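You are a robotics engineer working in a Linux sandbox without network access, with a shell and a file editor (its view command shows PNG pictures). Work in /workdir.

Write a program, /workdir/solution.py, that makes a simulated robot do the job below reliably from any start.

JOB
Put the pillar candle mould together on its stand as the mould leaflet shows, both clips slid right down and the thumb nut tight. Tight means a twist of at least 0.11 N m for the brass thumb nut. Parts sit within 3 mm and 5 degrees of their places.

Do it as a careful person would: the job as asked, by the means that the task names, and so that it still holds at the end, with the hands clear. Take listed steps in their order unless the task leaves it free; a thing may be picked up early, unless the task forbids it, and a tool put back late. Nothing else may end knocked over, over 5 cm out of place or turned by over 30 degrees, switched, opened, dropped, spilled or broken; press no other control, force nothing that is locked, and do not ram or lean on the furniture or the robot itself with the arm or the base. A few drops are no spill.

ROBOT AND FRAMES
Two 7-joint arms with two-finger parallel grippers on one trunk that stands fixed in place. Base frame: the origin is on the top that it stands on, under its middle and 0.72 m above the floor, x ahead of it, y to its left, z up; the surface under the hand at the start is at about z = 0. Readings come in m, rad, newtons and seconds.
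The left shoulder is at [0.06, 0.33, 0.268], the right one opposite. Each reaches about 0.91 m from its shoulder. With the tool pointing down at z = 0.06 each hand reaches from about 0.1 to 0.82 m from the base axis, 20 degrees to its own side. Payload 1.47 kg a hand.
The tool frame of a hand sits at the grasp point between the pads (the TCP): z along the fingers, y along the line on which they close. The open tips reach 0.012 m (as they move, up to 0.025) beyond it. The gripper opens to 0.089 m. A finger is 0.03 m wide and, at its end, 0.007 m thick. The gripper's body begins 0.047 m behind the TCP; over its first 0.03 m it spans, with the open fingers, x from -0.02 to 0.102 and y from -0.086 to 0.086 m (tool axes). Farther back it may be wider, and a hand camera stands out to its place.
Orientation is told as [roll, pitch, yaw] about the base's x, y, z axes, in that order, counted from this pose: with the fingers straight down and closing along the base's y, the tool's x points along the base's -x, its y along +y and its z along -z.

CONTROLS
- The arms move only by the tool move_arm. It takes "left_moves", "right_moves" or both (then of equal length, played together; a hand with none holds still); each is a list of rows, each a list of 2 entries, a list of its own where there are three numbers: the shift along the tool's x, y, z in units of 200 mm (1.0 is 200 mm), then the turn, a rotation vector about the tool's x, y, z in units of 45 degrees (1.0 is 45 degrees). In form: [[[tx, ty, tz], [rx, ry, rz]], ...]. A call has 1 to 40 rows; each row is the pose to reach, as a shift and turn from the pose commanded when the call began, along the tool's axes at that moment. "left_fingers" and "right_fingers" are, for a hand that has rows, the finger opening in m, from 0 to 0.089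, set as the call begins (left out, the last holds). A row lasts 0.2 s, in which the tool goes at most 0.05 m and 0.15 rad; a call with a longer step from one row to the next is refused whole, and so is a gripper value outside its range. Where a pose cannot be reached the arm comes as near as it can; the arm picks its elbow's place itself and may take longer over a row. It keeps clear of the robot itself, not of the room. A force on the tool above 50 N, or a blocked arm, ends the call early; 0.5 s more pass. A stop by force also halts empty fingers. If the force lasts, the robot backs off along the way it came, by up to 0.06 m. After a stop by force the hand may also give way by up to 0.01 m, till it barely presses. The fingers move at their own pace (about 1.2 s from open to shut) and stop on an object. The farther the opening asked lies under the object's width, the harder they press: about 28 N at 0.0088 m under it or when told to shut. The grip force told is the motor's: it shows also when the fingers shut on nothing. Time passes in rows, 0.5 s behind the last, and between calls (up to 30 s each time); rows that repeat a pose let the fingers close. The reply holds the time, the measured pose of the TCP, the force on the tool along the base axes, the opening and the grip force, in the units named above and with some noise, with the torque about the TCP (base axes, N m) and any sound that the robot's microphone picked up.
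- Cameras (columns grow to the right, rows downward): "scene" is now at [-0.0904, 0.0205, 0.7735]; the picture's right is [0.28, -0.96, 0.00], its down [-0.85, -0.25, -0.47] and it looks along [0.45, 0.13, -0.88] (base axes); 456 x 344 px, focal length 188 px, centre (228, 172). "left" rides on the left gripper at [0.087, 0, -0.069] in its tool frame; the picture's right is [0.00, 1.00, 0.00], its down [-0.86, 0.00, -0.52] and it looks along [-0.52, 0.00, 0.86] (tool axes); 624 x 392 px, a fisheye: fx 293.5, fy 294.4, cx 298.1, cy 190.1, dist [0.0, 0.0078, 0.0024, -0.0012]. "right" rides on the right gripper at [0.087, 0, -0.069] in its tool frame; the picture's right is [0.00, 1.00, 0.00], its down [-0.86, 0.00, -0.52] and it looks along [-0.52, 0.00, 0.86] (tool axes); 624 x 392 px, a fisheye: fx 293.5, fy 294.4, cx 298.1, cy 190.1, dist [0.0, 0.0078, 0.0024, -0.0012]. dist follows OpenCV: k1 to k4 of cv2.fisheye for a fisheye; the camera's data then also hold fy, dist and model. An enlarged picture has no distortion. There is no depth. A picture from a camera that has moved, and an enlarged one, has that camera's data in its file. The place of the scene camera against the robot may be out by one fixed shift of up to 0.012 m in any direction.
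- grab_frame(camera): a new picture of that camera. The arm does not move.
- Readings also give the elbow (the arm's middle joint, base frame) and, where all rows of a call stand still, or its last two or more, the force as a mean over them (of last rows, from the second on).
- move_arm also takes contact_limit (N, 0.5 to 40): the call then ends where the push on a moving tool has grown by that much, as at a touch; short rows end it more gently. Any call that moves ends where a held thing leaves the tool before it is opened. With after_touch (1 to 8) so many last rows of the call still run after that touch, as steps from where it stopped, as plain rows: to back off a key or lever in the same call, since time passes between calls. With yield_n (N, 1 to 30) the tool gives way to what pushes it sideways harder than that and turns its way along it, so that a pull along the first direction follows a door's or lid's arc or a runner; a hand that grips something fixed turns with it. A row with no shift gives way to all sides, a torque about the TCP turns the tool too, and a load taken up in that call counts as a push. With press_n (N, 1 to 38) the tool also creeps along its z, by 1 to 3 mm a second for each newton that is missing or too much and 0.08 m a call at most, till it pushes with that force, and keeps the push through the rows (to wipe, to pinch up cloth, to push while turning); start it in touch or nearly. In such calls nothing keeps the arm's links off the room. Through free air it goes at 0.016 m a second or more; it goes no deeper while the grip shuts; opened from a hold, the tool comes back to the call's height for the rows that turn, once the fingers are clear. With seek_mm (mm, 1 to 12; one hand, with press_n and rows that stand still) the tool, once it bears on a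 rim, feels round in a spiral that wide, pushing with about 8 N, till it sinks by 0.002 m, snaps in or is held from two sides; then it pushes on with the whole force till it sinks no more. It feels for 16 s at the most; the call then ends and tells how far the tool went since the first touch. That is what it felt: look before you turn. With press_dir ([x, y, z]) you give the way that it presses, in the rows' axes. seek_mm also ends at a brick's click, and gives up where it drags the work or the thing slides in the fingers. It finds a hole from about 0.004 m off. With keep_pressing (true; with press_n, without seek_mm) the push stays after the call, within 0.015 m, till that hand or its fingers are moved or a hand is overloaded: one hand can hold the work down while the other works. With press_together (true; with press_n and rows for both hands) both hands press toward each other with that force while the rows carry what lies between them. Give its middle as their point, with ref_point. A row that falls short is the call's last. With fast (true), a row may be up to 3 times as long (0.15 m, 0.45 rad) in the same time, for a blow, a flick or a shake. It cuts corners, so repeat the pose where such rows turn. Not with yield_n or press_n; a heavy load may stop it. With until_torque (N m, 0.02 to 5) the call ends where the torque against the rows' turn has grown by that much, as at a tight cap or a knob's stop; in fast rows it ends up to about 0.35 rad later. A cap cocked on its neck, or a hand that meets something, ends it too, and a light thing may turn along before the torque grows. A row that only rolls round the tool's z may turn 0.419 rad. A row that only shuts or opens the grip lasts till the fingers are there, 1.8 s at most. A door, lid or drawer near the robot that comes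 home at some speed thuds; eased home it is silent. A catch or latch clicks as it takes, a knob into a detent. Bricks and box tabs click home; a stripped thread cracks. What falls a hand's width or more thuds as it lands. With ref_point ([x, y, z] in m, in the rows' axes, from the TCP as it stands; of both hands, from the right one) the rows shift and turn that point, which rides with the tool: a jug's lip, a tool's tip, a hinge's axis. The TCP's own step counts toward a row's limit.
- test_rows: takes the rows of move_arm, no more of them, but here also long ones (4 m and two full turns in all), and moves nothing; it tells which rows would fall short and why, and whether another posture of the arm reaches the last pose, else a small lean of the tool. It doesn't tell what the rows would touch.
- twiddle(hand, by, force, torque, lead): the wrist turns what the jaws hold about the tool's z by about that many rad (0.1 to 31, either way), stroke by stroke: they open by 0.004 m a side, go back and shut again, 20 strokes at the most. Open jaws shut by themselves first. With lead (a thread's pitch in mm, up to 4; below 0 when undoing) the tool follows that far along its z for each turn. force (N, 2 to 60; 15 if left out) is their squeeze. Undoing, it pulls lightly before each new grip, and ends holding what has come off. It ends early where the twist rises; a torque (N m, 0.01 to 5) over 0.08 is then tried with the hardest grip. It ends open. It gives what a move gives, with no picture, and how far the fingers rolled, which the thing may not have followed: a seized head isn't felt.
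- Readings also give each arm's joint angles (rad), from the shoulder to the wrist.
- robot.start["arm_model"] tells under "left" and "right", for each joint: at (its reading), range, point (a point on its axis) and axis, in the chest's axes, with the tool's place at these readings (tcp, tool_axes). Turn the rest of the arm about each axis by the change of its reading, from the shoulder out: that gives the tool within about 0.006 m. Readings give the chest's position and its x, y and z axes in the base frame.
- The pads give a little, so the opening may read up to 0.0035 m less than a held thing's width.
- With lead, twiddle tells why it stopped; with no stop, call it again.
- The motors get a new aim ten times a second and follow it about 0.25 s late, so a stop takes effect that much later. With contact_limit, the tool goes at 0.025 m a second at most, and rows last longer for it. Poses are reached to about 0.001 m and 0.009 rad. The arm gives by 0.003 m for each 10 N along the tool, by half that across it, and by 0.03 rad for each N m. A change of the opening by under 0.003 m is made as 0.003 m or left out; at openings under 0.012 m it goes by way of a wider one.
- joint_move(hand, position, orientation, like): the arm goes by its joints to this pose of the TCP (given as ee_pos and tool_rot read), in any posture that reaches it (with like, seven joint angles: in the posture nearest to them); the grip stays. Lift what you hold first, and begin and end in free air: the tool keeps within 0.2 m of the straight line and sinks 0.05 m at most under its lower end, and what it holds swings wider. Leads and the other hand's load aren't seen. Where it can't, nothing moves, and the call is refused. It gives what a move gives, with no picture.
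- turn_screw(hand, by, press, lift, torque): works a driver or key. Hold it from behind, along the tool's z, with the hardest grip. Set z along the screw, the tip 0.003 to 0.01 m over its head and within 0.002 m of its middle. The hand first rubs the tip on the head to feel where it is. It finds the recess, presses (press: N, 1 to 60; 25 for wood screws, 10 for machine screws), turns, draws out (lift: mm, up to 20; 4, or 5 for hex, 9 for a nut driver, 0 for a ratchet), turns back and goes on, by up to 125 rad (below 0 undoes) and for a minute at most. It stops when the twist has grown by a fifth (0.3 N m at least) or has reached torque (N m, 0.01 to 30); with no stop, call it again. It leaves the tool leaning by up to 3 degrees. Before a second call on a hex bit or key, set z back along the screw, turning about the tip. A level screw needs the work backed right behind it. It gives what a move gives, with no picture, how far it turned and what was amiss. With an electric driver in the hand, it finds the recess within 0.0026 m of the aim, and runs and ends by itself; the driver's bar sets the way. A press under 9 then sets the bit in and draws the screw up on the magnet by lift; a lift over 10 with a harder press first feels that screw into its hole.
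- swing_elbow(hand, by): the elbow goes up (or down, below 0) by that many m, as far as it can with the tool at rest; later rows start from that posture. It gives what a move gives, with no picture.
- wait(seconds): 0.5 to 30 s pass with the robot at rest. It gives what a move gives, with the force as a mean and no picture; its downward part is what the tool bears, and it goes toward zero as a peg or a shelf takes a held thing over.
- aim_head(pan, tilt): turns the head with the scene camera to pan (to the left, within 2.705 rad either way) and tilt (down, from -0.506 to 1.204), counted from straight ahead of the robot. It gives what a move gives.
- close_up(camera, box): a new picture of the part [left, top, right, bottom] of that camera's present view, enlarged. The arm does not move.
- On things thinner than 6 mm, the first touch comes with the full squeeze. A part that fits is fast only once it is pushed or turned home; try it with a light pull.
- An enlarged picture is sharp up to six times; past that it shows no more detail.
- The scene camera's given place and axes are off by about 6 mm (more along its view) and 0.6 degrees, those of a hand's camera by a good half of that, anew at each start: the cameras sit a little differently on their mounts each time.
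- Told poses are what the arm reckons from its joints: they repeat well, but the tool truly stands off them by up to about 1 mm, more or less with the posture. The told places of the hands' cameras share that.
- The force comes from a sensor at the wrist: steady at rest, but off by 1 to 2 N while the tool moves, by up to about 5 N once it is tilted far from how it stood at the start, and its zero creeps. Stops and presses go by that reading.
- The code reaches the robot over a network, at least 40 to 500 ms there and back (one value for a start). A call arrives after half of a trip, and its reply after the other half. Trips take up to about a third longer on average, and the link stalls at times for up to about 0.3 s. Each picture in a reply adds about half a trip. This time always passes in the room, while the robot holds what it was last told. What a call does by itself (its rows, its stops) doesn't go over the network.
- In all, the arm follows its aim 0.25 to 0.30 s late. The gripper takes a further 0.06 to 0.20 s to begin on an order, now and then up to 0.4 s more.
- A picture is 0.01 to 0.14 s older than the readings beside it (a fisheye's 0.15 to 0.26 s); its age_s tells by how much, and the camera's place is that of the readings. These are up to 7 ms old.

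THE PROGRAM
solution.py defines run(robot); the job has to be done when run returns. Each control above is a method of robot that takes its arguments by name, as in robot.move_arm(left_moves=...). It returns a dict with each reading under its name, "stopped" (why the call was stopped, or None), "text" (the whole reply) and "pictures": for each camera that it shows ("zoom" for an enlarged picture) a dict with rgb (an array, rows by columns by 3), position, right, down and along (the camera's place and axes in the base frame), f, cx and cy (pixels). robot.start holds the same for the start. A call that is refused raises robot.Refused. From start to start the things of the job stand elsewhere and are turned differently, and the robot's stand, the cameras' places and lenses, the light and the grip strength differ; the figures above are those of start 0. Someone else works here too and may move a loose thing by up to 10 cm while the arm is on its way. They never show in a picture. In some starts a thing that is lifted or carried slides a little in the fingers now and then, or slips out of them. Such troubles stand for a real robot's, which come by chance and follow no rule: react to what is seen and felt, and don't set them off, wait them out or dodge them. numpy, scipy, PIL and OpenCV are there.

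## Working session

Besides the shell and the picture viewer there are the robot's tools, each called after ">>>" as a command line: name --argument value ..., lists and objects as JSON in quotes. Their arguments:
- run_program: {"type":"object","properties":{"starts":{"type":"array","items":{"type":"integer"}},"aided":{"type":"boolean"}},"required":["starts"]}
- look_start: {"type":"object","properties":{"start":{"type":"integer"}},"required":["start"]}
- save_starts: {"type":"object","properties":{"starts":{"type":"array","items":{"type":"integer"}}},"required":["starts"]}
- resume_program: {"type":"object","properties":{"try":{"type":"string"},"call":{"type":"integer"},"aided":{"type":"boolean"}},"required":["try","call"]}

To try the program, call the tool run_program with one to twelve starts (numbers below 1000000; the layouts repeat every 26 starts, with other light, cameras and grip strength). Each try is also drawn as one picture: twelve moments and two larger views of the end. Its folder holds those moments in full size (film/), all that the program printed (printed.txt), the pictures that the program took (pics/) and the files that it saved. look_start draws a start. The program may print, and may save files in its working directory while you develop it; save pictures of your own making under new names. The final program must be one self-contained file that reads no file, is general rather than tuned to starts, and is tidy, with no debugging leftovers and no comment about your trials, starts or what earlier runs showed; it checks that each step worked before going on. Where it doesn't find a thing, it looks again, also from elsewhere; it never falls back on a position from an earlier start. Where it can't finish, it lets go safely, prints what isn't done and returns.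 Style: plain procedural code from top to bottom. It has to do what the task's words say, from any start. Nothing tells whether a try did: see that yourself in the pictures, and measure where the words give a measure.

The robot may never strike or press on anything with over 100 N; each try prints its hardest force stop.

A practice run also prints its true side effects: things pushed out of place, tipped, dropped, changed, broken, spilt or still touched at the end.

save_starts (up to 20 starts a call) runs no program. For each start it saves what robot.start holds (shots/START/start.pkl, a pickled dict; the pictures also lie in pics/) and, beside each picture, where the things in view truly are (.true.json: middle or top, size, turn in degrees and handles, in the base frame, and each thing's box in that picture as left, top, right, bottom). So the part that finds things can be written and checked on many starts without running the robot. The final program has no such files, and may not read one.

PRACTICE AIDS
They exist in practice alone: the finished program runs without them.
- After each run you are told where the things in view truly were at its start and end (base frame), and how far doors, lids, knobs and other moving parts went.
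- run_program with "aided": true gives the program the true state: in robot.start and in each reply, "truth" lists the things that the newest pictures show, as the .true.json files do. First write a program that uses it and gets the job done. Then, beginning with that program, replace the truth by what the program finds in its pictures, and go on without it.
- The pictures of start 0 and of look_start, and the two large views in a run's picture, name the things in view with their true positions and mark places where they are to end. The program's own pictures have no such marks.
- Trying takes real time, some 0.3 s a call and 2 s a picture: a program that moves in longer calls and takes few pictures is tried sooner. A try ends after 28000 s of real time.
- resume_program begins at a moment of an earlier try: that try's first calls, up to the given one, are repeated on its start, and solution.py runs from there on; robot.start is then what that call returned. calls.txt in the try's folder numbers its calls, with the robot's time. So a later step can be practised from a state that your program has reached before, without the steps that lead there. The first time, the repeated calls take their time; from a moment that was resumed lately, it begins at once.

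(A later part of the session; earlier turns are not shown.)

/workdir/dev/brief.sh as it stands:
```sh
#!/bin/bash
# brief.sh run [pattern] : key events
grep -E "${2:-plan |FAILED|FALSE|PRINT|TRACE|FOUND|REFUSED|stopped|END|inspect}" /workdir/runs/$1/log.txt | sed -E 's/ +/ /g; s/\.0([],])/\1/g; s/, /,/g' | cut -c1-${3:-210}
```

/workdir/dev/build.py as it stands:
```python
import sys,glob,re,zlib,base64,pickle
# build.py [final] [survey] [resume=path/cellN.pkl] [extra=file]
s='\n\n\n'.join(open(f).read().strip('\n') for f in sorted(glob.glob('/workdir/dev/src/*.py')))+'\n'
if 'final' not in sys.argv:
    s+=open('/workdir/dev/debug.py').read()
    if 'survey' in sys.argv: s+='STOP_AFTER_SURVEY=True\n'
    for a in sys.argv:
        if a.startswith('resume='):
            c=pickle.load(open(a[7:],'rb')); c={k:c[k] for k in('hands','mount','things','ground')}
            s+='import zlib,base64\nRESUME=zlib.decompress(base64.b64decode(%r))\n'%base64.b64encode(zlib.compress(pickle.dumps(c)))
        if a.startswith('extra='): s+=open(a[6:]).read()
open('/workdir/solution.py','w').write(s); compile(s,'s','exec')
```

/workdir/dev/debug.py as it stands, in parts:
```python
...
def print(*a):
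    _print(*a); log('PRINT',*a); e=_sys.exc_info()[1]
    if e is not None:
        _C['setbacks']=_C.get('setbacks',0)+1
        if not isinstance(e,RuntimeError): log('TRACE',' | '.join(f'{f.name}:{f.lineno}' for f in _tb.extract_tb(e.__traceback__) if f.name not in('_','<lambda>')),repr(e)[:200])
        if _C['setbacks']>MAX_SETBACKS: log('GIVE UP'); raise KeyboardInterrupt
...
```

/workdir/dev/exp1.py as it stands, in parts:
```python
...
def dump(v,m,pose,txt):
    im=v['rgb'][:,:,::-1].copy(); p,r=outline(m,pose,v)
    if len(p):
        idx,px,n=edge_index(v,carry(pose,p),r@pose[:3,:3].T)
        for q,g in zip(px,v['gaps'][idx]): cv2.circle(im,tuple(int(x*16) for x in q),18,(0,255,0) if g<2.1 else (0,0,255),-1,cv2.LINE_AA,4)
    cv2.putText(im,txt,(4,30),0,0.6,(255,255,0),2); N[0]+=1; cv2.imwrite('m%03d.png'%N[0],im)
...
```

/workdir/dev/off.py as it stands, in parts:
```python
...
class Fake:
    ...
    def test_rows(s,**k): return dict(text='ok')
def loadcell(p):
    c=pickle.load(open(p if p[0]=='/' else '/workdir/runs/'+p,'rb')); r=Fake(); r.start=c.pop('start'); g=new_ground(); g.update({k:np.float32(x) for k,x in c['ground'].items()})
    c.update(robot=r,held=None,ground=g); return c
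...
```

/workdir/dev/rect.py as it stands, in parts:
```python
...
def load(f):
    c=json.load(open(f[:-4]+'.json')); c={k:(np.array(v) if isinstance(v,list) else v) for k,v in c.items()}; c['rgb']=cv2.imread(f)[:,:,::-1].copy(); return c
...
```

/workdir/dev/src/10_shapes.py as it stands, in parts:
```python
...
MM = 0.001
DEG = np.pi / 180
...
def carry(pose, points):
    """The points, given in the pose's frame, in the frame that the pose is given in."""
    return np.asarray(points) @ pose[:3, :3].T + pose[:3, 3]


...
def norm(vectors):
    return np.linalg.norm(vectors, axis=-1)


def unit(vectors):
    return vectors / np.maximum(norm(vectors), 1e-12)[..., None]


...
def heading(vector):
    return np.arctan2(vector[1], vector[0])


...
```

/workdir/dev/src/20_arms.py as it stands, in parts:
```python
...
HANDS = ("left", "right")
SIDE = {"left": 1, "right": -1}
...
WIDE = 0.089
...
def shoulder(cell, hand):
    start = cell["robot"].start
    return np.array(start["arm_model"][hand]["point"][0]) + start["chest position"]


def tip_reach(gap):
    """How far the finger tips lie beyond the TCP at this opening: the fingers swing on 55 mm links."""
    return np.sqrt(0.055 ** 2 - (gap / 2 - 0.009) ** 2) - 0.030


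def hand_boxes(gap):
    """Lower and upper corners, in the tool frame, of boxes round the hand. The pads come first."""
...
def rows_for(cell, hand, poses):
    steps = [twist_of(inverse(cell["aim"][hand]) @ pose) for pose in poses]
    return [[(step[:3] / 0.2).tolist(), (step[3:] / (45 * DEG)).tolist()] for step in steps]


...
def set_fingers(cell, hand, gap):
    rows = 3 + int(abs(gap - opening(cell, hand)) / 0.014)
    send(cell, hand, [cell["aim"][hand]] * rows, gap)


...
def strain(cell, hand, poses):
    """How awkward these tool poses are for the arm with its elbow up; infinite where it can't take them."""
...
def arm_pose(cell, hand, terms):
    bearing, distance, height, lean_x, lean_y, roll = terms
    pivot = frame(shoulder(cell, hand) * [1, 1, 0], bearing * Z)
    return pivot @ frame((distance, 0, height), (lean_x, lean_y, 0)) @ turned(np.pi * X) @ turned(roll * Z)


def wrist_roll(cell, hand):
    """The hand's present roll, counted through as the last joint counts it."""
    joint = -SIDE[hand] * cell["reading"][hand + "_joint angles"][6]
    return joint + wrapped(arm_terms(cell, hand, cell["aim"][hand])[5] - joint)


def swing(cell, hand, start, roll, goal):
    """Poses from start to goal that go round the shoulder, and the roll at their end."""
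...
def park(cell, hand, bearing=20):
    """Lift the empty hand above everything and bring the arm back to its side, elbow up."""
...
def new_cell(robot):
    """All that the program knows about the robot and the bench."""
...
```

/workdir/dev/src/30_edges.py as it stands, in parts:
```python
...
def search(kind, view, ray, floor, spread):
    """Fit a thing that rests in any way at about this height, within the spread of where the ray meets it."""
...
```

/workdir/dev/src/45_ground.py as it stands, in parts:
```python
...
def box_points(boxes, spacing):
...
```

```bash
cd /workdir && grep -n "" runs/022_start1/log.txt | tail -42 | sed -E 's/ +/ /g; s/\.0([],])/\1/g; s/, /,/g' | cut -c1-330
```

```text
197:[331] sight [0.2,0.4,-0.1]
198:[331] lower_into
199:[336] move right [185,10.6,139.7] err [0.2,0.2,0.1] F [0.1,0.8,3.8] open 0.0161 {'press_n': 6.0} elbow 0.56
200:[341] m072 bar 0.98 d=0.9mm 0.2deg [184.2,11,112.5] [-0.1,-0.3,90.1] sure 272 
201:[342] ADVANCE bar t=703.6 real=661
202:[342] ADVANCE nut t=703.6 real=661
203:[343] fitting_plan nut [135.1,-257.1,6.7] [-0,0.1,4.4] 1.9s right w 26 grip [-0.4,-0.4,31] [180,30,45] goal [184.3,10.7,126.2] [0,0,30.1] tilts [30,30]
204:[343] pick_up
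205:[345] m073 nut 0.92 d=1.5mm 0.1deg [135.2,-258.6,6.4] [-0.1,0.2,4.4] 
206:[349] m074 nut 0.91 d=1.3mm 0.0deg [135.2,-258.2,5.1] [-0.1,0.2,4.4] 
207:[351] move right [135.1,-259,45.3] err [0.2,-0,-22.1] F [0.8,0.2,-0.3] open 0.0255 {} elbow 0.55 right hand out of reach,approached as far as the arm can: row 3 (row 3: the arm would meet the robot's body; short by 0.007 m and 0.0 rad)
208:[351] PRINT Setback: the nut slipped out as it was lifted.
209:[351] recover
210:[352] refused right 7 right hand would fall short: row 1 (row 1: the arm would meet the robot's body; short by 0.082 m and 0.0 rad; another posture of the arm reaches the last pose)
211:[353] refused right 7 right hand would fall short: row 1 (row 1: the arm would meet the robot's body; short by 0.082 m and 0.0 rad; another posture of the arm reaches the last pose)
212:[354] refused right 7 right hand would fall short: row 1 (row 1: the arm would meet the robot's body; short by 0.082 m and 0.0 rad; another posture of the arm reaches the last pose)
213:[355] refused right 7 right hand would fall short: row 1 (row 1: the arm would meet the robot's body; short by 0.082 m and 0.0 rad; another posture of the arm reaches the last pose)
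214:[356] refused right 7 right hand would fall short: row 1,7 (row 1: the arm would meet the robot's body; short by 0.083 m and 0.0 rad; another posture of the arm reaches the last pose)
215:[357] refused right 6 right hand would fall short: row 1 (row 1: the arm would meet the robot's body; short by 0.082 m and 0.0 rad; another posture of the arm reaches the last pose)
216:[357] set_down
217:[358] move right [135,-259.1,45.2] err [0.3,0,-22.4] F [1,0.3,-0.4] open 0.0255 {} elbow 0.55 right hand out of reach,approached as far as the arm can: row 1 (row 1: the arm would meet the robot's body; short by 0.021 m and 0.0 rad)
218:[358] PRINT Setback: the arm was stopped on its way.
219:[358] recover
220:[359] refused right 7 right hand would fall short: row 1 (row 1: the arm would meet the robot's body; short by 0.082 m and 0.0 rad; another posture of the arm reaches the last pose)
221:[360] refused right 7 right hand would fall short: row 1 (row 1: the arm would meet the robot's body; short by 0.083 m and 0.0 rad; another posture of the arm reaches the last pose)
222:[361] refused right 7 right hand would fall short: row 1 (row 1: the arm would meet the robot's body; short by 0.083 m and 0.0 rad; another posture of the arm reaches the last pose)
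223:[362] refused right 7 right hand would fall short: row 1 (row 1: the arm would meet the robot's body; short by 0.082 m and 0.0 rad; another posture of the arm reaches the last pose)
224:[363] refused right 7 right hand would fall short: row 1,7 (row 1: the arm would meet the robot's body; short by 0.083 m and 0.0 rad; another posture of the arm reaches the last pose)
225:[364] refused right 6 right hand would fall short: row 1 (row 1: the arm would meet the robot's body; short by 0.083 m and 0.0 rad; another posture of the arm reaches the last pose)
226:[364] set_down
227:[365] move right [135,-259.1,45.2] err [0.3,0,-22.4] F [1.1,0.2,-0.2] open 0.0255 {} elbow 0.55 right hand out of reach,approached as far as the arm can: row 1 (row 1: the arm would meet the robot's body; short by 0.021 m and 0.0 rad)
228:[365] PRINT Setback: the arm was stopped on its way.
229:[365] ADVANCE nut t=725.4 real=680
230:[365] look_from right (-55,0.27)
231:[367] move right [135,-259.1,45.1] err [-80.1,-150.3,-284.9] F [0.9,0.1,0.2] open 0.0888 {} elbow 0.55 right hand out of reach,approached as far as the arm can: row 1 (row 1: the arm would meet the robot's body; short by 0.036 m and 0.0 rad)
232:[368] look_from right (-10,0.27)
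233:[372] m075 nut held 0.85 d=3.2mm 0.4deg [135.8,-258.6,8.3] [0.2,0.1,4.4] 
234:[374] fitting_plan nut [135.8,-258.6,8.3] [0.2,0.1,4.4] 1.1s right w 26 grip [1.7,2.9,29.9] [-180,30,60] goal [184.3,10.7,126.2] [0,0,15.1] tilts [30,30]
235:[374] pick_up
236:[375] PRINT Setback: a part slipped out of the fingers on the way.
237:[375] GIVE UP
238:[375] END real=691
```

```bash
cd /workdir && dev/brief.sh 022_start15 'plan |ADVANCE|PRINT|refused' 260 | sed -n 1,26p; echo; dev/brief.sh 022_start2 'plan |ADVANCE|PRINT|refused|FOUND' 220 | head -20
```

```text
[62] ADVANCE seal t=124.6 real=117
[63] fitting_plan seal [298,165.1,4.4] [8.7,-0.1,-0.9] 1.8s left w 49 grip [-0,9,26.8] [180,0,-90] goal [235.4,-40.6,128.6] [0,0,30.1] tilts [9,0]
[86] ADVANCE seal t=166.2 real=155
[95] ADVANCE seal t=187.4 real=170
[104] ADVANCE half t=220.9 real=200
[105] fitting_plan half [229.3,255.3,6.6] [-0.5,-0.2,173.7] 6.1s left w 80 grip [0,6.5,68.5] [180,15,90] goal [235.7,-40.6,15.4] [-3,0,-89.9] tilts [15,18]
[130] ADVANCE half t=272.1 real=254
[130] ADVANCE half t=272.1 real=254
[130] fitting_plan half [180.8,398.4,1.4] [90.9,-0.1,-127.4] 0.0s NONE
[131] refused left 10 left hand would fall short: row 4,5 (row 4: the arm would meet the robot's body; short by 0.075 m and 0.0 rad; another posture of the arm reaches the last pose)
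[132] refused left 10 left hand would fall short: row 4,5 (row 4: the arm would meet the robot's body; short by 0.075 m and 0.0 rad; another posture of the arm reaches the last pose)
[133] refused left 11 left hand would fall short: row 5,6 (row 5: the arm would meet the robot's body; short by 0.074 m and 0.0 rad; another posture of the arm reaches the last pose)
[134] refused left 10 left hand would fall short: row 5,6 (row 5: the arm would meet the robot's body; short by 0.074 m and 0.0 rad; another posture of the arm reaches the last pose)
[135] refused left 11 left hand would fall short: row 5,6 (row 5: the arm would meet the robot's body; short by 0.074 m and 0.0 rad; another posture of the arm reaches the last pose)
[136] refused right 14 right hand would fall short: row 9,10 (row 9: the arm would meet the robot's body; short by 0.074 m and 0.0 rad; another posture of the arm reaches the last pose)
[137] refused right 14 right hand would fall short: row 9,10 (row 9: the arm would meet the robot's body; short by 0.074 m and 0.0 rad; another posture of the arm reaches the last pose)
[138] refused right 14 right hand would fall short: row 9,10 (row 9: the arm would meet the robot's body; short by 0.074 m and 0.0 rad; another posture of the arm reaches the last pose)
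[139] refused right 15 right hand would fall short: row 8,9,10,14 (row 8: the arm would meet the robot's body; short by 0.008 m and 0.017 rad; another posture of the arm reaches the last pose)
[140] refused right 14 right hand would fall short: row 8,9,10 (row 8: the arm would meet the robot's body; short by 0.008 m and 0.017 rad; another posture of the arm reaches the last pose)
[141] refused right 16 right hand would fall short: row 9,10 (row 9: the arm would meet the robot's body; short by 0.075 m and 0.0 rad; another posture of the arm reaches the last pose)
[141] shifting_plan half [180.8,398.4,1.4] [90.9,-0.1,-127.4] 7.9s NONE
[141] PRINT Setback: there is no way to grip the half.
[141] ADVANCE half t=272.1 real=261
[164] fitting_plan half [182.3,399.3,2.3] [90.1,0,-126.7] 0.0s NONE
[165] refused left 10 left hand would fall short: row 4,5 (row 4: the arm would meet the robot's body; short by 0.071 m and 0.0 rad; another posture of the arm reaches the last pose)
[166] refused left 10 left hand would fall short: row 4,5 (row 4: the arm would meet the robot's body; short by 0.071 m and 0.0 rad; another posture of the arm reaches the last pose)

[61] FOUND ['stand','socket','clip','socket','clip','nut','bar','half','half','seal','collar'] MISSING []
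[61] ADVANCE seal t=133.4 real=116
[62] fitting_plan seal [226.7,317.3,5.8] [0,-0.1,-2.1] 2.4s left w 49 grip [-3.1,0.8,27.4] [180,15,-15] goal [235.5,-40.2,128.7] [0,0,-45] tilts [15,15]
[84] ADVANCE seal t=179.1 real=158
[93] ADVANCE seal t=202.3 real=177
[102] ADVANCE half t=237.2 real=208
[102] fitting_plan half [187.7,209.2,6.1] [94.7,0.5,-54.6] 0.0s NONE
[102] fitting_plan half [187.9,209.7,6.8] [95.1,-0.4,-54.7] 0.0s NONE
[102] shifting_plan half [187.7,209.2,6.1] [94.7,0.5,-54.6] 2.0s NONE
[102] shifting_plan half [187.9,209.7,6.8] [95.1,-0.4,-54.7] 0.5s NONE
[102] shifting_plan half [187.9,209.7,6.8] [95.1,-0.4,-54.7] 0.5s NONE
[102] shifting_plan half [187.7,209.2,6.1] [94.7,0.5,-54.6] 0.6s NONE
[102] PRINT Setback: there is no way to grip the half.
[102] ADVANCE half t=237.2 real=211
[126] fitting_plan half [188.6,209.9,6.3] [95.3,-0.1,-54.7] 0.0s NONE
[126] fitting_plan half [188,209.4,5.9] [94.7,0.5,-54.5] 0.0s NONE
[126] shifting_plan half [188.6,209.9,6.3] [95.3,-0.1,-54.7] 0.6s NONE
[126] shifting_plan half [188,209.4,5.9] [94.7,0.5,-54.5] 0.5s NONE
[126] shifting_plan half [188,209.4,5.9] [94.7,0.5,-54.5] 0.3s NONE
[126] shifting_plan half [188.6,209.9,6.3] [95.3,-0.1,-54.7] 0.3s NONE
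```

```bash
cd /workdir && cat dev/lay.py; ls shots | tr '\n' ' '; ls shots/1 shots/1/pics
```

```text
import json,pickle,glob,numpy as np,cv2
ims=[]
for i in range(26):
    s=pickle.load(open(f'shots/{i}/start.pkl','rb'))
    th={}
    for f in glob.glob(f'shots/{i}/pics/*.true.json'):
        for t in json.load(open(f))['things']:
            th[(t['name'],tuple(t['centre']))]=t
    p=s['pictures']['scene']
    print('==',i,'L',s['left_ee_pos'],'R',s['right_ee_pos'],'cam',p['position'],p['f'],p['rgb'].shape,s.get('head pan, tilt'), s['pictures']['left']['f'],s['pictures']['left']['rgb'].shape,s['pictures']['left'].get('model'), s['chest position'])
    for k in sorted(th):
        t=th[k]; print('   ',t['name'][:22].ljust(22),t['centre'],t['size'],t['yaw'],t['tilt'])
    im=p['rgb'].copy(); cv2.putText(im,str(i),(5,25),0,1,(255,255,0),2); ims.append(cv2.resize(im,(456,344)))
ims+= [np.zeros_like(ims[0])]*2
for k in range(2):
    a=ims[k*16:(k+1)*16]
    cv2.imwrite(f'dev/sc{k}.png',np.vstack([np.hstack(a[j:j+4]) for j in range(0,len(a),4)])[:,:,::-1])
0 1 10 11 12 13 14 15 16 17 18 19 2 20 21 22 23 24 25 3 4 5 6 7 8 9 shots/1:
pics
start.pkl

shots/1/pics:
000_left.json
000_left.png
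000_left.true.json
000_right.json
000_right.png
000_right.true.json
000_scene.json
000_scene.png
000_scene.true.json
```

```bash
cd /workdir && cat > dev/near.py <<'E'
import json,pickle,glob,numpy as np
for i in range(26):
    th={}
    for f in glob.glob(f'shots/{i}/pics/*.true.json'):
        for t in json.load(open(f))['things']: th[(t['name'],tuple(t['centre']))]=t
    out=[]
    for (n,c),t in sorted(th.items()):
        r=min(np.hypot(c[0]-.06,c[1]-s) for s in(.33,-.33))
        if r<0.175 and any(k in n for k in('seal','half','mould clip','collar','bar','nut','stand')): out.append(f"{n.split()[-1]} r={r*1e3:.0f}{'L' if t['tilt']>45 else ''}")
    print(i,'; '.join(out))
E
python3 dev/near.py
```

```text
0 half r=115
1 nut r=103; half r=146; collar r=131
2 nut r=141; bar r=166; half r=173L; half r=174L; seal r=166
3 nut r=105; half r=161; collar r=163
4 nut r=158
5 bar r=160
6 nut r=131; half r=169
7 
8 nut r=158; half r=167
9 half r=164; collar r=159
10 half r=132; collar r=171
11 nut r=128; half r=162
12 nut r=142; half r=127
13 nut r=158
14 bar r=124; seal r=113
15 nut r=161; half r=129L
16 nut r=162; bar r=165; collar r=158
17 collar r=154
18 nut r=168; half r=160
19 nut r=117; bar r=155; half r=137; collar r=174
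20 nut r=151; bar r=164; seal r=150; collar r=158
21 nut r=138; half r=145; collar r=174
22 nut r=126; half r=127; seal r=174; collar r=113
23 nut r=164; collar r=147
24 nut r=110; collar r=174
25 bar r=171; half r=159; collar r=165
```

```bash
cd /workdir && cat > dev/x_reach.py <<'E'

def run(robot):
    import pickle
    cell=new_cell(robot); seed=int(abs(robot.start['left_ee_pos'][0])*1e4); rng=np.random.default_rng(seed)
    for h in HANDS: park(cell,h)
    out=[]
    for gap in (WIDE,0.03):
      for h in HANDS: set_fingers(cell,h,gap)
      for i in range(220):
        h=HANDS[i%2]; z=rng.choice([0.02,0.03,0.04,0.05,0.06,0.07,0.08,0.1,0.12,0.15,0.2]); lean=rng.choice([0,15,30,30,45,45,60])*DEG; az=rng.uniform(-100,100)*DEG; roll=rng.uniform(-2.2,2.2)
        b=SIDE[h]*rng.uniform(-60,40)*DEG
        P=lambda r,z=z: arm_pose(cell,h,(b,r,z,lean*np.sin(az),lean*np.cos(az),roll))
        rs=np.arange(0.215,0.06,-0.005)
        w=swing(cell,h,cell['aim'][h],wrist_roll(cell,h),P(0.26,0.2))[0]; w=w[:-1:2][-6:]+[w[-1],P(0.26)]
        try: t=robot.test_rows(**{h+'_moves':rows_for(cell,h,w+[P(r) for r in rs])})['text']
        except robot.Refused as e: t='REFUSED '+str(e)
        out.append(dict(h=h,gap=gap,b=b,z=z,lean=lean,az=az,roll=roll,n0=len(w),rs=rs,text=t,poses=[P(r) for r in rs],sh=shoulder(cell,h)))
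    pickle.dump(out,open('reach.pkl','wb'))
E
python3 dev/build.py final extra=dev/x_reach.py
```

```text
(no output)
```

>>> run_program --starts '[0,1,2]'

```text
start 0: the program ran to its end; ended at 865 s after 332 calls; force stops 0; side effects: none; picture: runs/023_start0/film.png
truly, at the start (base frame, m): red rubber seal middle [0.244, 0.215, 0.012], turned -67.0 degrees; mould half middle [0.175, 0.335, 0.04], turned 83.0 degrees; blue mould clip middle [0.299, -0.232, 0.041], turned -87.0 degrees; mould half middle [0.312, 0.218, 0.046], turned -79.0 degrees; blue mould clip middle [0.296, -0.167, 0.041], turned -87.0 degrees; yellow pouring collar middle [0.307, 0.326, 0.016], turned -17.0 degrees; centring bar middle [0.181, -0.164, 0.011], turned 24.0 degrees; brass thumb nut middle [0.242, -0.261, 0.012], turned -87.0 degrees; mould leaflet middle [0.526, -0.309, 0.133], turned -95.0 degrees; mould clip board middle [0.249, -0.234, 0.012], turned -87.0 degrees; mould shell board middle [0.273, 0.2, 0.003], turned -64.0 degrees; mould stand middle [0.235, -0.04, 0.066], turned -90.0 degrees
truly, at the end (base frame, m): mould half middle [0.221, -0.04, 0.054], turned 90.0 degrees; blue mould clip middle [0.234, -0.002, 0.057], turned 91.0 degrees; mould half middle [0.249, -0.04, 0.054], turned -90.0 degrees; blue mould clip middle [0.235, -0.078, 0.057], turned -90.0 degrees; yellow pouring collar middle [0.235, -0.041, 0.099], turned 134.0 degrees; centring bar middle [0.235, -0.04, 0.117], turned -90.0 degrees; brass thumb nut middle [0.235, -0.04, 0.128], turned -137.0 degrees; drilled craft stick middle [0.32, 0.498, 0.015], turned -90.0 degrees; sticky-footed wick middle [0.2, 0.501, 0.037], turned 0.0 degrees; drilled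 craft stick middle [0.32, 0.546, 0.015], turned -90.0 degrees; mould leaflet middle [0.526, -0.309, 0.133], turned -95.0 degrees; sticky-footed wick middle [0.2, 0.547, 0.037], turned 0.0 degrees; stick board middle [0.32, 0.57, 0.007], turned -90.0 degrees; drilled craft stick middle [0.32, 0.594, 0.015], turned -90.0 degrees; sticky-footed wick middle [0.2, 0.593, 0.037], turned 0.0 degrees; wick plate middle [0.2, 0.57, 0.002], turned -90.0 degrees
Setback: a part slipped out of the fingers on the way.
The mould is assembled and the nut is tight.

start 1: the program ran to its end; ended at 984 s after 489 calls; force stops 0; side effects: none; picture: runs/023_start1/film.png
truly, at the start (base frame, m): red rubber seal middle [0.251, 0.248, 0.012], turned 75.0 degrees; mould half middle [0.177, 0.417, 0.046], turned -140.0 degrees; blue mould clip middle [0.26, -0.2, 0.041], turned -90.0 degrees; mould half middle [0.245, 0.372, 0.046], turned -88.0 degrees; blue mould clip middle [0.26, -0.135, 0.041], turned -90.0 degrees; yellow pouring collar middle [0.137, 0.224, 0.017], turned 115.0 degrees; centring bar middle [0.179, -0.14, 0.011], turned 103.0 degrees; brass thumb nut middle [0.135, -0.259, 0.012], turned 176.0 degrees; mould leaflet middle [0.515, -0.227, 0.133], turned -88.0 degrees; mould clip board middle [0.21, -0.2, 0.012], turned -90.0 degrees; mould stand middle [0.185, 0.01, 0.066], turned -90.0 degrees; mould shell board middle [0.212, 0.323, 0.003], turned -88.0 degrees
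truly, at the end (base frame, m): mould half middle [0.171, 0.01, 0.054], turned 89.0 degrees; blue mould clip middle [0.185, 0.047, 0.057], turned 91.0 degrees; mould half middle [0.199, 0.01, 0.054], turned -91.0 degrees; blue mould clip middle [0.184, -0.028, 0.057], turned -90.0 degrees; yellow pouring collar middle [0.185, 0.009, 0.1], turned 113.0 degrees; centring bar middle [0.185, 0.01, 0.117], turned 90.0 degrees; brass thumb nut middle [0.135, -0.259, 0.012], turned -179.0 degrees; drilled craft stick middle [0.27, 0.548, 0.015], turned -90.0 degrees; mould shell board middle [0.212, 0.323, 0.003], turned -88.0 degrees; drilled craft stick middle [0.27, 0.596, 0.015], turned -90.0 degrees; mould leaflet middle [0.515, -0.227, 0.133], turned -88.0 degrees; sticky-footed wick middle [0.15, 0.551, 0.037], turned 0.0 degrees; stick board middle [0.27, 0.62, 0.007], turned -90.0 degrees; drilled craft stick middle [0.27, 0.644, 0.015], turned -90.0 degrees; sticky-footed wick middle [0.15, 0.597, 0.037], turned 0.0 degrees; mould clip board middle [0.21, -0.2, 0.012], turned -90.0 degrees
Setback: a part slipped out of the fingers on the way.
Setback: the fingers met something on the way to the nut.
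Setback: the fingers met something on the way to the nut.
Setback: the fingers met something on the way to the nut.
Setback: the fingers met something on the way to the nut.
Setback: the fingers met something on the way to the nut.
Setback: the fingers met something on the way to the nut.
Setback: the fingers met something on the way to the nut.
Setback: the fingers met something on the way to the nut.
Setback: the fingers met something on the way to the nut.
Setback: the nut slipped out as it was lifted.
Setback: the arm was stopped on its way.
Setback: the arm was stopped on its way.
Setback: a part slipped out of the fingers on the way.
Setback: the fingers met something on the way to the nut.
Not done: the nut and what follows it.

start 2: the program ran to its end; ended at 1061 s after 439 calls; force stops 0; side effects: none; picture: runs/023_start2/film.png
truly, at the start (base frame, m): red rubber seal middle [0.225, 0.317, 0.012], turned -175.0 degrees; mould half middle [0.193, 0.442, 0.015], turned 179.0 degrees; blue mould clip middle [0.311, -0.236, 0.041], turned -87.0 degrees; mould half middle [0.154, 0.185, 0.017], turned -55.0 degrees; blue mould clip middle [0.308, -0.171, 0.041], turned -87.0 degrees; yellow pouring collar middle [0.334, 0.245, 0.019], turned 55.0 degrees; centring bar middle [0.218, -0.278, 0.011], turned -53.0 degrees; brass thumb nut middle [0.196, -0.368, 0.006], turned 62.0 degrees; mould leaflet middle [0.532, -0.31, 0.133], turned -86.0 degrees; mould stand middle [0.235, -0.04, 0.066], turned -90.0 degrees; mould clip board middle [0.261, -0.238, 0.012], turned -87.0 degrees; mould shell board middle [0.266, 0.295, 0.003], turned -87.0 degrees
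truly, at the end (base frame, m): red rubber seal middle [0.235, -0.04, 0.02], turned 128.0 degrees; mould half middle [0.249, -0.04, 0.054], turned -89.0 degrees; blue mould clip middle [0.236, -0.002, 0.057], turned 87.0 degrees; mould half middle [0.221, -0.04, 0.054], turned 90.0 degrees; blue mould clip middle [0.235, -0.078, 0.057], turned -90.0 degrees; yellow pouring collar middle [0.236, -0.04, 0.099], turned 11.0 degrees; centring bar middle [0.235, -0.04, 0.117], turned -90.0 degrees; brass thumb nut middle [0.235, -0.04, 0.128], turned 169.0 degrees; drilled craft stick middle [0.32, 0.498, 0.015], turned -90.0 degrees; sticky-footed wick middle [0.2, 0.501, 0.037], turned 0.0 degrees; drilled craft stick middle [0.32, 0.546, 0.015], turned -90.0 degrees; mould leaflet middle [0.532, -0.31, 0.133], turned -86.0 degrees; sticky-footed wick middle [0.2, 0.547, 0.037], turned 0.0 degrees; mould shell board middle [0.266, 0.295, 0.003], turned -87.0 degrees; stick board middle [0.32, 0.57, 0.007], turned -90.0 degrees; drilled craft stick middle [0.32, 0.594, 0.015], turned -90.0 degrees
Setback: the fingers missed the half.
Setback: the fingers met something on the way to the half.
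The mould is assembled and the nut is tight.
```

```bash
cd /workdir && python3 - <<'E'
s=open('dev/build.py').read()
s=s.replace("        if a.startswith('extra='): s+=open(a[6:]).read()\n","for a in sys.argv:\n    if a.startswith('extra='): s+=open(a[6:]).read()\n")
open('dev/build.py','w').write(s)
E
python3 dev/build.py final extra=dev/x_reach.py; tail -3 solution.py
```

```text
        except robot.Refused as e: t='REFUSED '+str(e)
        out.append(dict(h=h,gap=gap,b=b,z=z,lean=lean,az=az,roll=roll,n0=len(w),rs=rs,text=t,poses=[P(r) for r in rs],sh=shoulder(cell,h)))
    pickle.dump(out,open('reach.pkl','wb'))
```

>>> run_program --starts '[0,1]'

```text
start 0: the program ran to its end; ended at 142 s after 447 calls; force stops 0; side effects: none; picture: runs/024_start0/film.png
truly, at the start (base frame, m): red rubber seal middle [0.244, 0.215, 0.012], turned -67.0 degrees; mould half middle [0.175, 0.335, 0.04], turned 83.0 degrees; blue mould clip middle [0.299, -0.232, 0.041], turned -87.0 degrees; mould half middle [0.312, 0.218, 0.046], turned -79.0 degrees; blue mould clip middle [0.296, -0.167, 0.041], turned -87.0 degrees; yellow pouring collar middle [0.307, 0.326, 0.016], turned -17.0 degrees; centring bar middle [0.181, -0.164, 0.011], turned 24.0 degrees; brass thumb nut middle [0.242, -0.261, 0.012], turned -87.0 degrees; mould leaflet middle [0.526, -0.309, 0.133], turned -95.0 degrees; mould clip board middle [0.249, -0.234, 0.012], turned -87.0 degrees; mould shell board middle [0.273, 0.2, 0.003], turned -64.0 degrees; mould stand middle [0.235, -0.04, 0.066], turned -90.0 degrees
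truly, at the end (base frame, m): red rubber seal middle [0.244, 0.215, 0.012], turned -67.0 degrees; mould half middle [0.175, 0.335, 0.04], turned 83.0 degrees; blue mould clip middle [0.299, -0.232, 0.041], turned -87.0 degrees; mould half middle [0.312, 0.218, 0.046], turned -79.0 degrees; blue mould clip middle [0.296, -0.167, 0.041], turned -87.0 degrees; yellow pouring collar middle [0.307, 0.326, 0.016], turned -17.0 degrees; centring bar middle [0.181, -0.164, 0.011], turned 24.0 degrees; brass thumb nut middle [0.242, -0.261, 0.012], turned -87.0 degrees; drilled craft stick middle [0.32, 0.498, 0.015], turned -90.0 degrees; sticky-footed wick middle [0.2, 0.501, 0.037], turned 0.0 degrees; drilled craft stick middle [0.32, 0.546, 0.015], turned -90.0 degrees; mould leaflet middle [0.526, -0.309, 0.133], turned -95.0 degrees; sticky-footed wick middle [0.2, 0.547, 0.037], turned 0.0 degrees; stick board middle [0.32, 0.57, 0.007], turned -90.0 degrees; drilled craft stick middle [0.32, 0.594, 0.015], turned -90.0 degrees; sticky-footed wick middle [0.2, 0.593, 0.037], turned 0.0 degrees

start 1: the program ran to its end; ended at 78 s after 448 calls; force stops 0; side effects: none; picture: runs/024_start1/film.png
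truly, at the start (base frame, m): red rubber seal middle [0.251, 0.248, 0.012], turned 75.0 degrees; mould half middle [0.177, 0.417, 0.046], turned -140.0 degrees; blue mould clip middle [0.26, -0.2, 0.041], turned -90.0 degrees; mould half middle [0.245, 0.372, 0.046], turned -88.0 degrees; blue mould clip middle [0.26, -0.135, 0.041], turned -90.0 degrees; yellow pouring collar middle [0.137, 0.224, 0.017], turned 115.0 degrees; centring bar middle [0.179, -0.14, 0.011], turned 103.0 degrees; brass thumb nut middle [0.135, -0.259, 0.012], turned 176.0 degrees; mould leaflet middle [0.515, -0.227, 0.133], turned -88.0 degrees; mould clip board middle [0.21, -0.2, 0.012], turned -90.0 degrees; mould stand middle [0.185, 0.01, 0.066], turned -90.0 degrees; mould shell board middle [0.212, 0.323, 0.003], turned -88.0 degrees
truly, at the end (base frame, m): red rubber seal middle [0.251, 0.248, 0.012], turned 75.0 degrees; mould half middle [0.177, 0.417, 0.046], turned -140.0 degrees; blue mould clip middle [0.26, -0.2, 0.041], turned -90.0 degrees; mould half middle [0.245, 0.372, 0.046], turned -88.0 degrees; blue mould clip middle [0.26, -0.135, 0.041], turned -90.0 degrees; yellow pouring collar middle [0.137, 0.224, 0.017], turned 115.0 degrees; centring bar middle [0.179, -0.14, 0.011], turned 103.0 degrees; brass thumb nut middle [0.135, -0.259, 0.012], turned 176.0 degrees; drilled craft stick middle [0.27, 0.548, 0.015], turned -90.0 degrees; mould shell board middle [0.212, 0.323, 0.003], turned -88.0 degrees; drilled craft stick middle [0.27, 0.596, 0.015], turned -90.0 degrees; mould leaflet middle [0.515, -0.227, 0.133], turned -88.0 degrees; sticky-footed wick middle [0.15, 0.551, 0.037], turned 0.0 degrees; stick board middle [0.27, 0.62, 0.007], turned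 -90.0 degrees; drilled craft stick middle [0.27, 0.644, 0.015], turned -90.0 degrees; sticky-footed wick middle [0.15, 0.597, 0.037], turned 0.0 degrees
```

```bash
cd /workdir/dev && cat > t_reach.py <<'E'
exec(open('off.py').read())
import re,collections
D=[d for s in (0,1) for d in pickle.load(open(f'/workdir/runs/024_start{s}/reach.pkl','rb'))]
C=collections.Counter(); B=[]; OK=[]
for d in D:
    m=re.search(r'\(row (\d+): ([^;]*); short by ([\d.]+) m and ([\d.]+)',d['text'])
    if not m: C[d['text'][:30]]+=1; d['k']=len(d['rs']) if 'REFUSED' not in d['text'] else -1; d['why']='ok'; continue
    k=int(m[1])-1-d['n0']; d['k']=k; d['why']=m[2]; C[m[2][:30]+(' early' if k<=0 else '')]+=1
    if k>0 and 'body' in m[2]: d['r']=min(d['rs'][k]+float(m[3]),d['rs'][k]+0.009); d['ang']=float(m[4]); B.append(d)
if __name__=='__main__':
    print(C)
    for lean in (0,15,30,45,60):
        print('lean',lean)
        for z in sorted({d['z'] for d in B}):
            b=[d for d in B if d['z']==z and abs(d['lean']/DEG-lean)<1 and (lean==0 or abs(d['az'])<0.6)]
            print('  z',z,[(round(d['r']*1e3),round(d['roll']/DEG),'w' if d['gap']>.05 else 'n') for d in b][:8])
E
python3 t_reach.py
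```

```text
Counter({"the arm would meet the robot's": 788, 'joint 2, 4 at its end (1 is at': 69, "the arm would meet the robot's early": 13, 'joint 4 at its end (1 is at th': 7, 'joint 4, 7 at its end (1 is at': 2, 'joint 2, 7 at its end (1 is at early': 1})
lean 0
  z 0.02 [(180, 88, 'w'), (179, 61, 'w'), (179, 102, 'w'), (178, -25, 'n'), (179, -102, 'w'), (180, 29, 'w'), (180, 21, 'w'), (179, 26, 'w')]
  z 0.03 [(190, -120, 'w'), (184, 111, 'w'), (179, 61, 'w'), (180, 113, 'n'), (179, -42, 'w'), (179, 6, 'n')]
  z 0.04 [(175, 94, 'w'), (185, -114, 'w'), (180, 111, 'n')]
  z 0.05 [(174, 41, 'w'), (170, 26, 'n')]
  z 0.06 []
  z 0.07 []
  z 0.08 [(160, -87, 'w')]
  z 0.1 [(144, -118, 'w'), (158, 81, 'w'), (152, -75, 'w')]
  z 0.12 [(126, -20, 'w'), (155, -88, 'w'), (138, 105, 'n'), (126, -11, 'w'), (124, -123, 'n')]
  z 0.15 [(125, 0, 'w'), (150, -90, 'w'), (134, -93, 'n'), (128, 115, 'n'), (136, 92, 'n'), (134, 105, 'n')]
  z 0.2 [(120, -57, 'n'), (129, 76, 'n'), (115, -44, 'n'), (120, -7, 'n'), (125, 4, 'w'), (155, 90, 'w'), (134, 115, 'w'), (149, -76, 'w')]
lean 15
  z 0.02 [(115, 18, 'w')]
  z 0.03 [(146, -82, 'w'), (127, 45, 'w'), (137, -95, 'n'), (115, -16, 'n'), (133, -56, 'w'), (145, -82, 'w')]
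  z 0.04 []
  z 0.05 [(123, 112, 'n')]
  z 0.06 [(117, 54, 'n')]
  z 0.07 [(139, -83, 'w'), (108, -35, 'w'), (114, 37, 'n'), (120, -77, 'n'), (115, 113, 'n'), (109, 22, 'w'), (113, -48, 'n'), (108, -11, 'n')]
  z 0.08 [(115, -48, 'n'), (120, -98, 'n'), (130, -57, 'w'), (111, 28, 'n'), (122, 93, 'n')]
  z 0.1 [(110, -25, 'n'), (133, 103, 'w'), (135, -95, 'w'), (127, 89, 'n'), (113, -29, 'n')]
  z 0.12 [(103, 9, 'n'), (95, -28, 'n'), (99, 9, 'n'), (110, -69, 'n'), (101, 11, 'n')]
  z 0.15 [(100, -9, 'w'), (120, -63, 'w'), (105, 51, 'n')]
  z 0.2 [(98, -15, 'w'), (102, 31, 'w'), (124, 71, 'w'), (115, 105, 'n'), (101, 55, 'n'), (114, -48, 'w'), (106, -55, 'n'), (110, -108, 'n')]
lean 30
  z 0.02 [(133, 55, 'w'), (136, 71, 'w'), (137, 104, 'w'), (136, -70, 'w'), (134, 103, 'w'), (102, 33, 'n'), (102, -27, 'n')]
  z 0.03 [(136, -111, 'w'), (126, -46, 'w'), (116, -64, 'n'), (115, 70, 'n'), (113, -98, 'n'), (108, -24, 'w'), (121, -39, 'w'), (133, -62, 'w')]
  z 0.04 [(126, -48, 'w'), (120, -33, 'w'), (132, 57, 'w'), (118, 68, 'n'), (117, -121, 'n'), (114, 55, 'n'), (112, 100, 'n')]
  z 0.05 [(99, -13, 'w'), (123, -41, 'w'), (114, 57, 'n'), (114, 121, 'n'), (117, -68, 'n'), (100, 20, 'w'), (137, -78, 'w'), (138, 75, 'w')]
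  z 0.06 [(116, 125, 'n'), (105, 39, 'n'), (111, -33, 'n'), (116, 22, 'n'), (128, -97, 'w'), (137, 94, 'w'), (107, -8, 'n'), (118, 80, 'n')]
  z 0.07 [(133, -92, 'w'), (116, 39, 'n'), (116, -89, 'n'), (129, 51, 'w'), (118, 88, 'n'), (116, -70, 'n')]
  z 0.08 [(129, 109, 'w'), (114, -33, 'w'), (98, -12, 'w'), (126, -101, 'w'), (117, -83, 'n'), (118, -116, 'n'), (121, 118, 'w'), (118, -36, 'n')]
  z 0.1 [(122, -115, 'w'), (122, 121, 'w'), (93, 15, 'w'), (121, -67, 'w'), (107, 3, 'n')]
  z 0.12 [(121, -56, 'w'), (78, 6, 'w'), (109, 38, 'w'), (107, -45, 'w'), (126, 78, 'w'), (119, 59, 'w'), (108, -94, 'n'), (99, -29, 'n')]
  z 0.15 [(108, 34, 'w'), (106, -95, 'n'), (105, -82, 'n'), (99, -10, 'n'), (108, 43, 'w'), (103, 13, 'n'), (109, 48, 'n'), (102, -29, 'n')]
  z 0.2 [(104, 36, 'w'), (90, 29, 'w'), (100, -42, 'w'), (105, -117, 'n'), (118, 89, 'w'), (76, 6, 'w'), (120, -102, 'w'), (103, 44, 'n')]
lean 45
  z 0.02 [(91, 20, 'w'), (113, -63, 'n'), (108, -63, 'n')]
  z 0.03 [(129, -105, 'w'), (108, 22, 'w'), (111, -32, 'w'), (113, -31, 'n'), (104, 9, 'n'), (108, 21, 'n'), (128, -123, 'w'), (119, -126, 'n')]
  z 0.04 [(129, 97, 'w'), (129, 101, 'w'), (122, -52, 'w'), (116, -22, 'n'), (112, -74, 'n'), (115, 53, 'w'), (109, 92, 'n'), (114, -22, 'n')]
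  z 0.05 [(127, -95, 'w'), (117, -72, 'n'), (104, -7, 'n'), (132, -68, 'w'), (127, -61, 'w'), (128, 117, 'w')]
  z 0.06 [(129, 96, 'w'), (93, 32, 'w'), (117, 110, 'n'), (123, -103, 'w'), (109, 36, 'w'), (108, -20, 'w'), (115, 74, 'n'), (119, -93, 'n')]
  z 0.07 [(123, -55, 'w'), (124, 54, 'w'), (109, -44, 'w'), (114, -15, 'n')]
  z 0.08 [(118, 120, 'w'), (116, 58, 'w')]
  z 0.1 [(104, -38, 'w'), (113, 101, 'w'), (99, -50, 'n'), (114, -72, 'n'), (106, 19, 'n'), (110, 120, 'n'), (77, -8, 'w'), (117, -102, 'w')]
  z 0.12 [(83, -14, 'w'), (112, -103, 'w'), (105, -89, 'n'), (104, 120, 'n'), (120, 100, 'w'), (108, -118, 'w'), (109, 80, 'n'), (106, -48, 'n')]
  z 0.15 [(105, 31, 'w'), (114, 105, 'w'), (107, 53, 'w'), (81, -21, 'w'), (98, 91, 'n'), (117, 75, 'w'), (75, -19, 'w'), (108, 84, 'n')]
  z 0.2 [(74, -5, 'w'), (80, 11, 'w'), (105, -72, 'w'), (104, -121, 'w'), (98, -77, 'n'), (100, -58, 'n'), (100, -49, 'n'), (103, -58, 'n')]
lean 60
  z 0.02 [(114, -67, 'w'), (91, -5, 'n')]
  z 0.03 [(109, 9, 'n')]
  z 0.04 [(93, 22, 'w'), (109, -7, 'n'), (119, 90, 'n')]
  z 0.05 [(122, 71, 'w'), (117, -59, 'n'), (108, 92, 'n'), (119, 119, 'n')]
  z 0.06 [(110, -61, 'w'), (112, 50, 'n')]
  z 0.07 [(118, -97, 'n'), (117, -45, 'n')]
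  z 0.08 [(104, 101, 'w'), (105, 53, 'w')]
  z 0.1 [(82, 33, 'w'), (109, -124, 'w'), (112, -113, 'w'), (84, 6, 'w'), (103, 103, 'n')]
  z 0.12 [(104, 107, 'n'), (102, -37, 'n'), (114, -86, 'w')]
  z 0.15 [(94, -58, 'w'), (109, 120, 'n'), (103, -40, 'n'), (106, 94, 'n')]
  z 0.2 [(94, 66, 'n')]
```

```bash
cd /workdir/dev && cat > t_reach2.py <<'E'
__name__='x'; exec(open('t_reach.py').read())
import matplotlib; matplotlib.use('Agg'); import matplotlib.pyplot as plt
for d in B:
    P=d['poses'][d['k']].copy(); u=unit((P[:3,3]-d['sh'])*[1,1,0]); P[:3,3]+=u*(d['r']-d['rs'][d['k']]); P[:2,3]-=d['sh'][:2]; d['P']=P
S=[d for d in B if d['lean']*np.cos(d['az'])>14*DEG and d['ang']<0.02]
print(len(S))
def cen(d,a,b): return carry(d['P'],[(0,s*(d['gap']/2+a*MM),tip_reach(d['gap'])-b*MM) for s in(1,-1)])
def near(d,a,b):
    c=cen(d,a,b); c=c[np.argmin(norm(c[:,:2]))]; return norm(c[:2])/MM,c[2]/MM
zs=np.array([0,20,40,60,80,100,120,150,200])
def res(p):
    q=np.array([near(d,*p[:2]) for d in S]); return q[:,0]-np.interp(q[:,1],zs,p[2:])
r=least_squares(res,[5,15]+[100]*9,loss='soft_l1'); print(r.x,np.percentile(r.fun,[2,10,50,90,98]))
q=np.array([near(d,*r.x[:2]) for d in S])
plt.figure(figsize=(9,5)); plt.scatter(q[:,1],q[:,0],c=[d['lean']/DEG for d in S],s=[30 if d['gap']>.05 else 8 for d in S]); plt.colorbar(); plt.grid(); plt.savefig('/tmp/a.png',dpi=80)
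E
python3 t_reach2.py
```

```text
Traceback (most recent call last):
  File "/workdir/dev/t_reach2.py", line 2, in <module>
    import matplotlib; matplotlib.use('Agg'); import matplotlib.pyplot as plt
    ^^^^^^^^^^^^^^^^^
ModuleNotFoundError: No module named 'matplotlib'
```

```bash
cd /workdir/dev && sed -i '/matplotlib/d; /^plt/d' t_reach2.py && cat >> t_reach2.py <<'E'
im=np.full((500,900,3),255,np.uint8)
for v in range(80,150,10): cv2.line(im,(0,500-(v-80)*7),(900,500-(v-80)*7),(200,)*3); cv2.putText(im,str(v),(0,495-(v-80)*7),0,.5,(0,0,0))
for z in range(0,220,20): cv2.putText(im,str(z),(z*4+20,15),0,.5,(0,0,0))
for (rr,z),d in zip(q,S): cv2.circle(im,(int(z*4+20),int(500-(rr-80)*7)),4,{15:(0,0,255),30:(0,160,0),45:(255,0,0),60:(0,0,0)}[round(d['lean']/DEG)],1 if d['gap']>.05 else -1)
cv2.imwrite('/tmp/a.png',im)
E
python3 t_reach2.py
```

```text
466
[ -2.25  17.81  81.67  97.41 103.69 103.44 103.98  97.73  91.34  94.2   86.41] [-10.17  -5.44   0.04   4.47   7.79]
```

View /tmp/a.png

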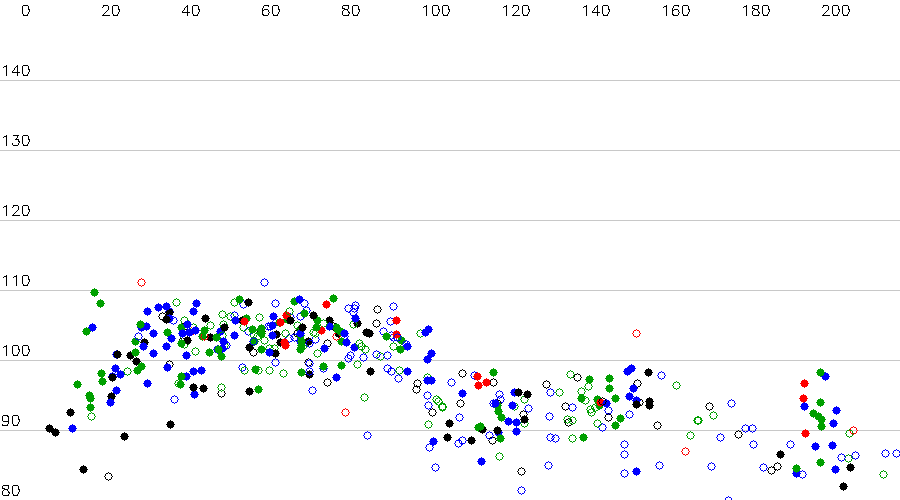

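```bash
cd /workdir/dev && cat > t_reach3.py <<'E'
__name__='x'; exec(open('t_reach.py').read())
print(collections.Counter(round((d['r']-d['rs'][d['k']])*1e3) for d in B))
for d in B:
    P=d['poses'][d['k']].copy(); u=unit((P[:3,3]-d['sh'])*[1,1,0]); P[:3,3]+=u*(d['r']-d['rs'][d['k']]); P[:2,3]-=d['sh'][:2]; d['P']=P
S=[d for d in B if d['lean']*np.cos(d['az'])>14*DEG and d['ang']<0.02]
def near(d,a,b,w):
    c=carry(d['P'],[(x*w*MM,s*(d['gap']/2+a*MM),tip_reach(d['gap'])-b*MM) for s in(1,-1) for x in (1,-1)]); c=c[np.argmin(norm(c[:,:2]))]; return norm(c[:2])/MM,c[2]/MM,heading(c)/DEG*SIDE[d['h']]
zs=np.array([0,20,40,60,80,100,120,150,200]); bs=np.arange(-90,76,15)
def res(p):
    q=np.array([near(d,*p[:3]) for d in S]); return np.r_[q[:,0]-np.interp(q[:,1],zs,p[3:12])-np.interp(q[:,2],bs,p[12:]),0.1*p[12:]]
r=least_squares(res,[5,15,5]+[100]*9+[0]*len(bs),loss='soft_l1'); print(r.x,np.percentile(r.fun,[2,10,50,90,98]))
e=r.fun[:len(S)]
for k in range(2,10): 
    x=[v for v,d in zip(e,S) if round((d['r']-d['rs'][d['k']])*1e3)==k]
    if x: print(k,len(x),np.round([np.median(x),np.std(x)],1))
for h in HANDS: print(h,np.median([v for v,d in zip(e,S) if d['h']==h]))
for g in (WIDE,.03): print(g,np.percentile([v for v,d in zip(e,S) if d['gap']==g],[10,50,90]))
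E
python3 t_reach3.py
```

```text
Counter({4: 199, 5: 158, 6: 144, 7: 120, 3: 112, 8: 55})
[  2.25   8.95  -7.25  71.04  85.71  91.16  90.45  91.32  84.22  79.03  81.05  73.4  -14.41  -4.84  -5.43  -1.1    2.45   3.33   4.39   4.54   2.96   0.13   1.61   0.19] [-5.35 -2.71 -0.05  3.38 10.7 ]
3 69 [-0.2  2.5]
4 105 [0.  3.5]
5 77 [-0.3  4.3]
6 96 [0.2 4.1]
7 85 [-0.3  2.3]
8 34 [0.3 2.5]
left -0.17593106956859406
right 0.08561594649184734
0.089 [-3.36 -0.09  2.44]
0.03 [-2.11  0.05  4.58]
```

```bash
cd /workdir/dev && cat > t_reach4.py <<'E'
__name__='x'; exec(open('t_reach.py').read())
c=loadcell('022_start7/cell174.pkl')
PT={g:box_points(hand_boxes(g),5*MM) for g in (WIDE,.03)}
def rmin(d,R1,H,R2):
    P=np.array(d['poses']); s=np.isfinite(strain(c,d['h'],P))
    q=PT[d['gap']]@P[:,:3,:3].transpose(0,2,1)+P[:,None,:3,3]; r=norm(q[...,:2]-d['sh'][:2])
    ok=s&(r>np.where(q[...,2]<H,R1,R2)).all(1); return d['rs'][np.argmin(np.r_[ok,False])-1]-0.0025
for R1,H,R2 in((.085,.095,.072),(.087,.095,.074),(.087,.095,.070),(.089,.1,.076)):
    e=np.array([rmin(d,R1,H,R2)-d['r'] for d in B])/MM; lo=np.array([d['z']<.09 for d in B])
    print(R1,H,R2,np.percentile(e[lo],[1,5,20,50,80,95]),np.percentile(e[~lo],[1,5,20,50,80,95]))
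e=np.array([rmin(d,.087,.095,.074)-d['r'] for d in B])/MM
for k in np.argsort(e)[:14]: d=B[k]; print(round(e[k]),d['h'],d['gap'],'r',round(d['r']*1e3),'z',d['z'],[round(d[x]/DEG) for x in('b','lean','az','roll')],d['ang'])
E
python3 t_reach4.py
```

```text
0.085 0.095 0.072 [-81.16  -2.5    0.5    4.5    9.5   18.5 ] [-5.34 -1.5   1.5   7.5  12.5  15.1 ]
0.087 0.095 0.074 [-81.16  -2.5    3.5    7.5   13.5   19.5 ] [-1.5 -0.5  3.5  8.5 13.5 17.5]
0.087 0.095 0.07 [-81.16  -2.5    2.5    6.5   12.5   19.5 ] [-6.42 -3.5   0.5   4.5  10.5  13.5 ]
0.089 0.1 0.076 [-81.16  -2.5    5.5    9.5   14.5   22.5 ] [-0.5  2.9  6.5 11.5 17.5 19.5]
-153 left 0.089 r 215 z 0.05 [14, 45, 100, -105] 0.0
-118 right 0.03 r 180 z 0.12 [56, 45, 91, -110] 0.0
-102 left 0.089 r 164 z 0.05 [22, 60, 99, -88] 0.0
-87 left 0.03 r 149 z 0.04 [-29, 60, 98, -100] 0.0
-87 right 0.089 r 149 z 0.05 [48, 45, -99, 93] 0.0
-84 right 0.089 r 146 z 0.06 [54, 45, 70, -116] 0.0
-81 left 0.089 r 143 z 0.08 [-7, 60, 84, -103] 0.0
-79 right 0.03 r 141 z 0.07 [-33, 60, -91, 100] 0.0
-78 right 0.089 r 140 z 0.1 [-2, 45, -79, 124] 0.0
-75 right 0.089 r 137 z 0.04 [-30, 45, 76, -115] 0.0
-75 left 0.089 r 137 z 0.04 [-40, 45, -76, 115] 0.0
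-72 left 0.03 r 134 z 0.05 [5, 45, 87, -109] 0.0
-67 left 0.089 r 129 z 0.15 [-42, 45, 93, -111] 0.0
-67 right 0.089 r 129 z 0.02 [9, 45, 72, -121] 0.0
```

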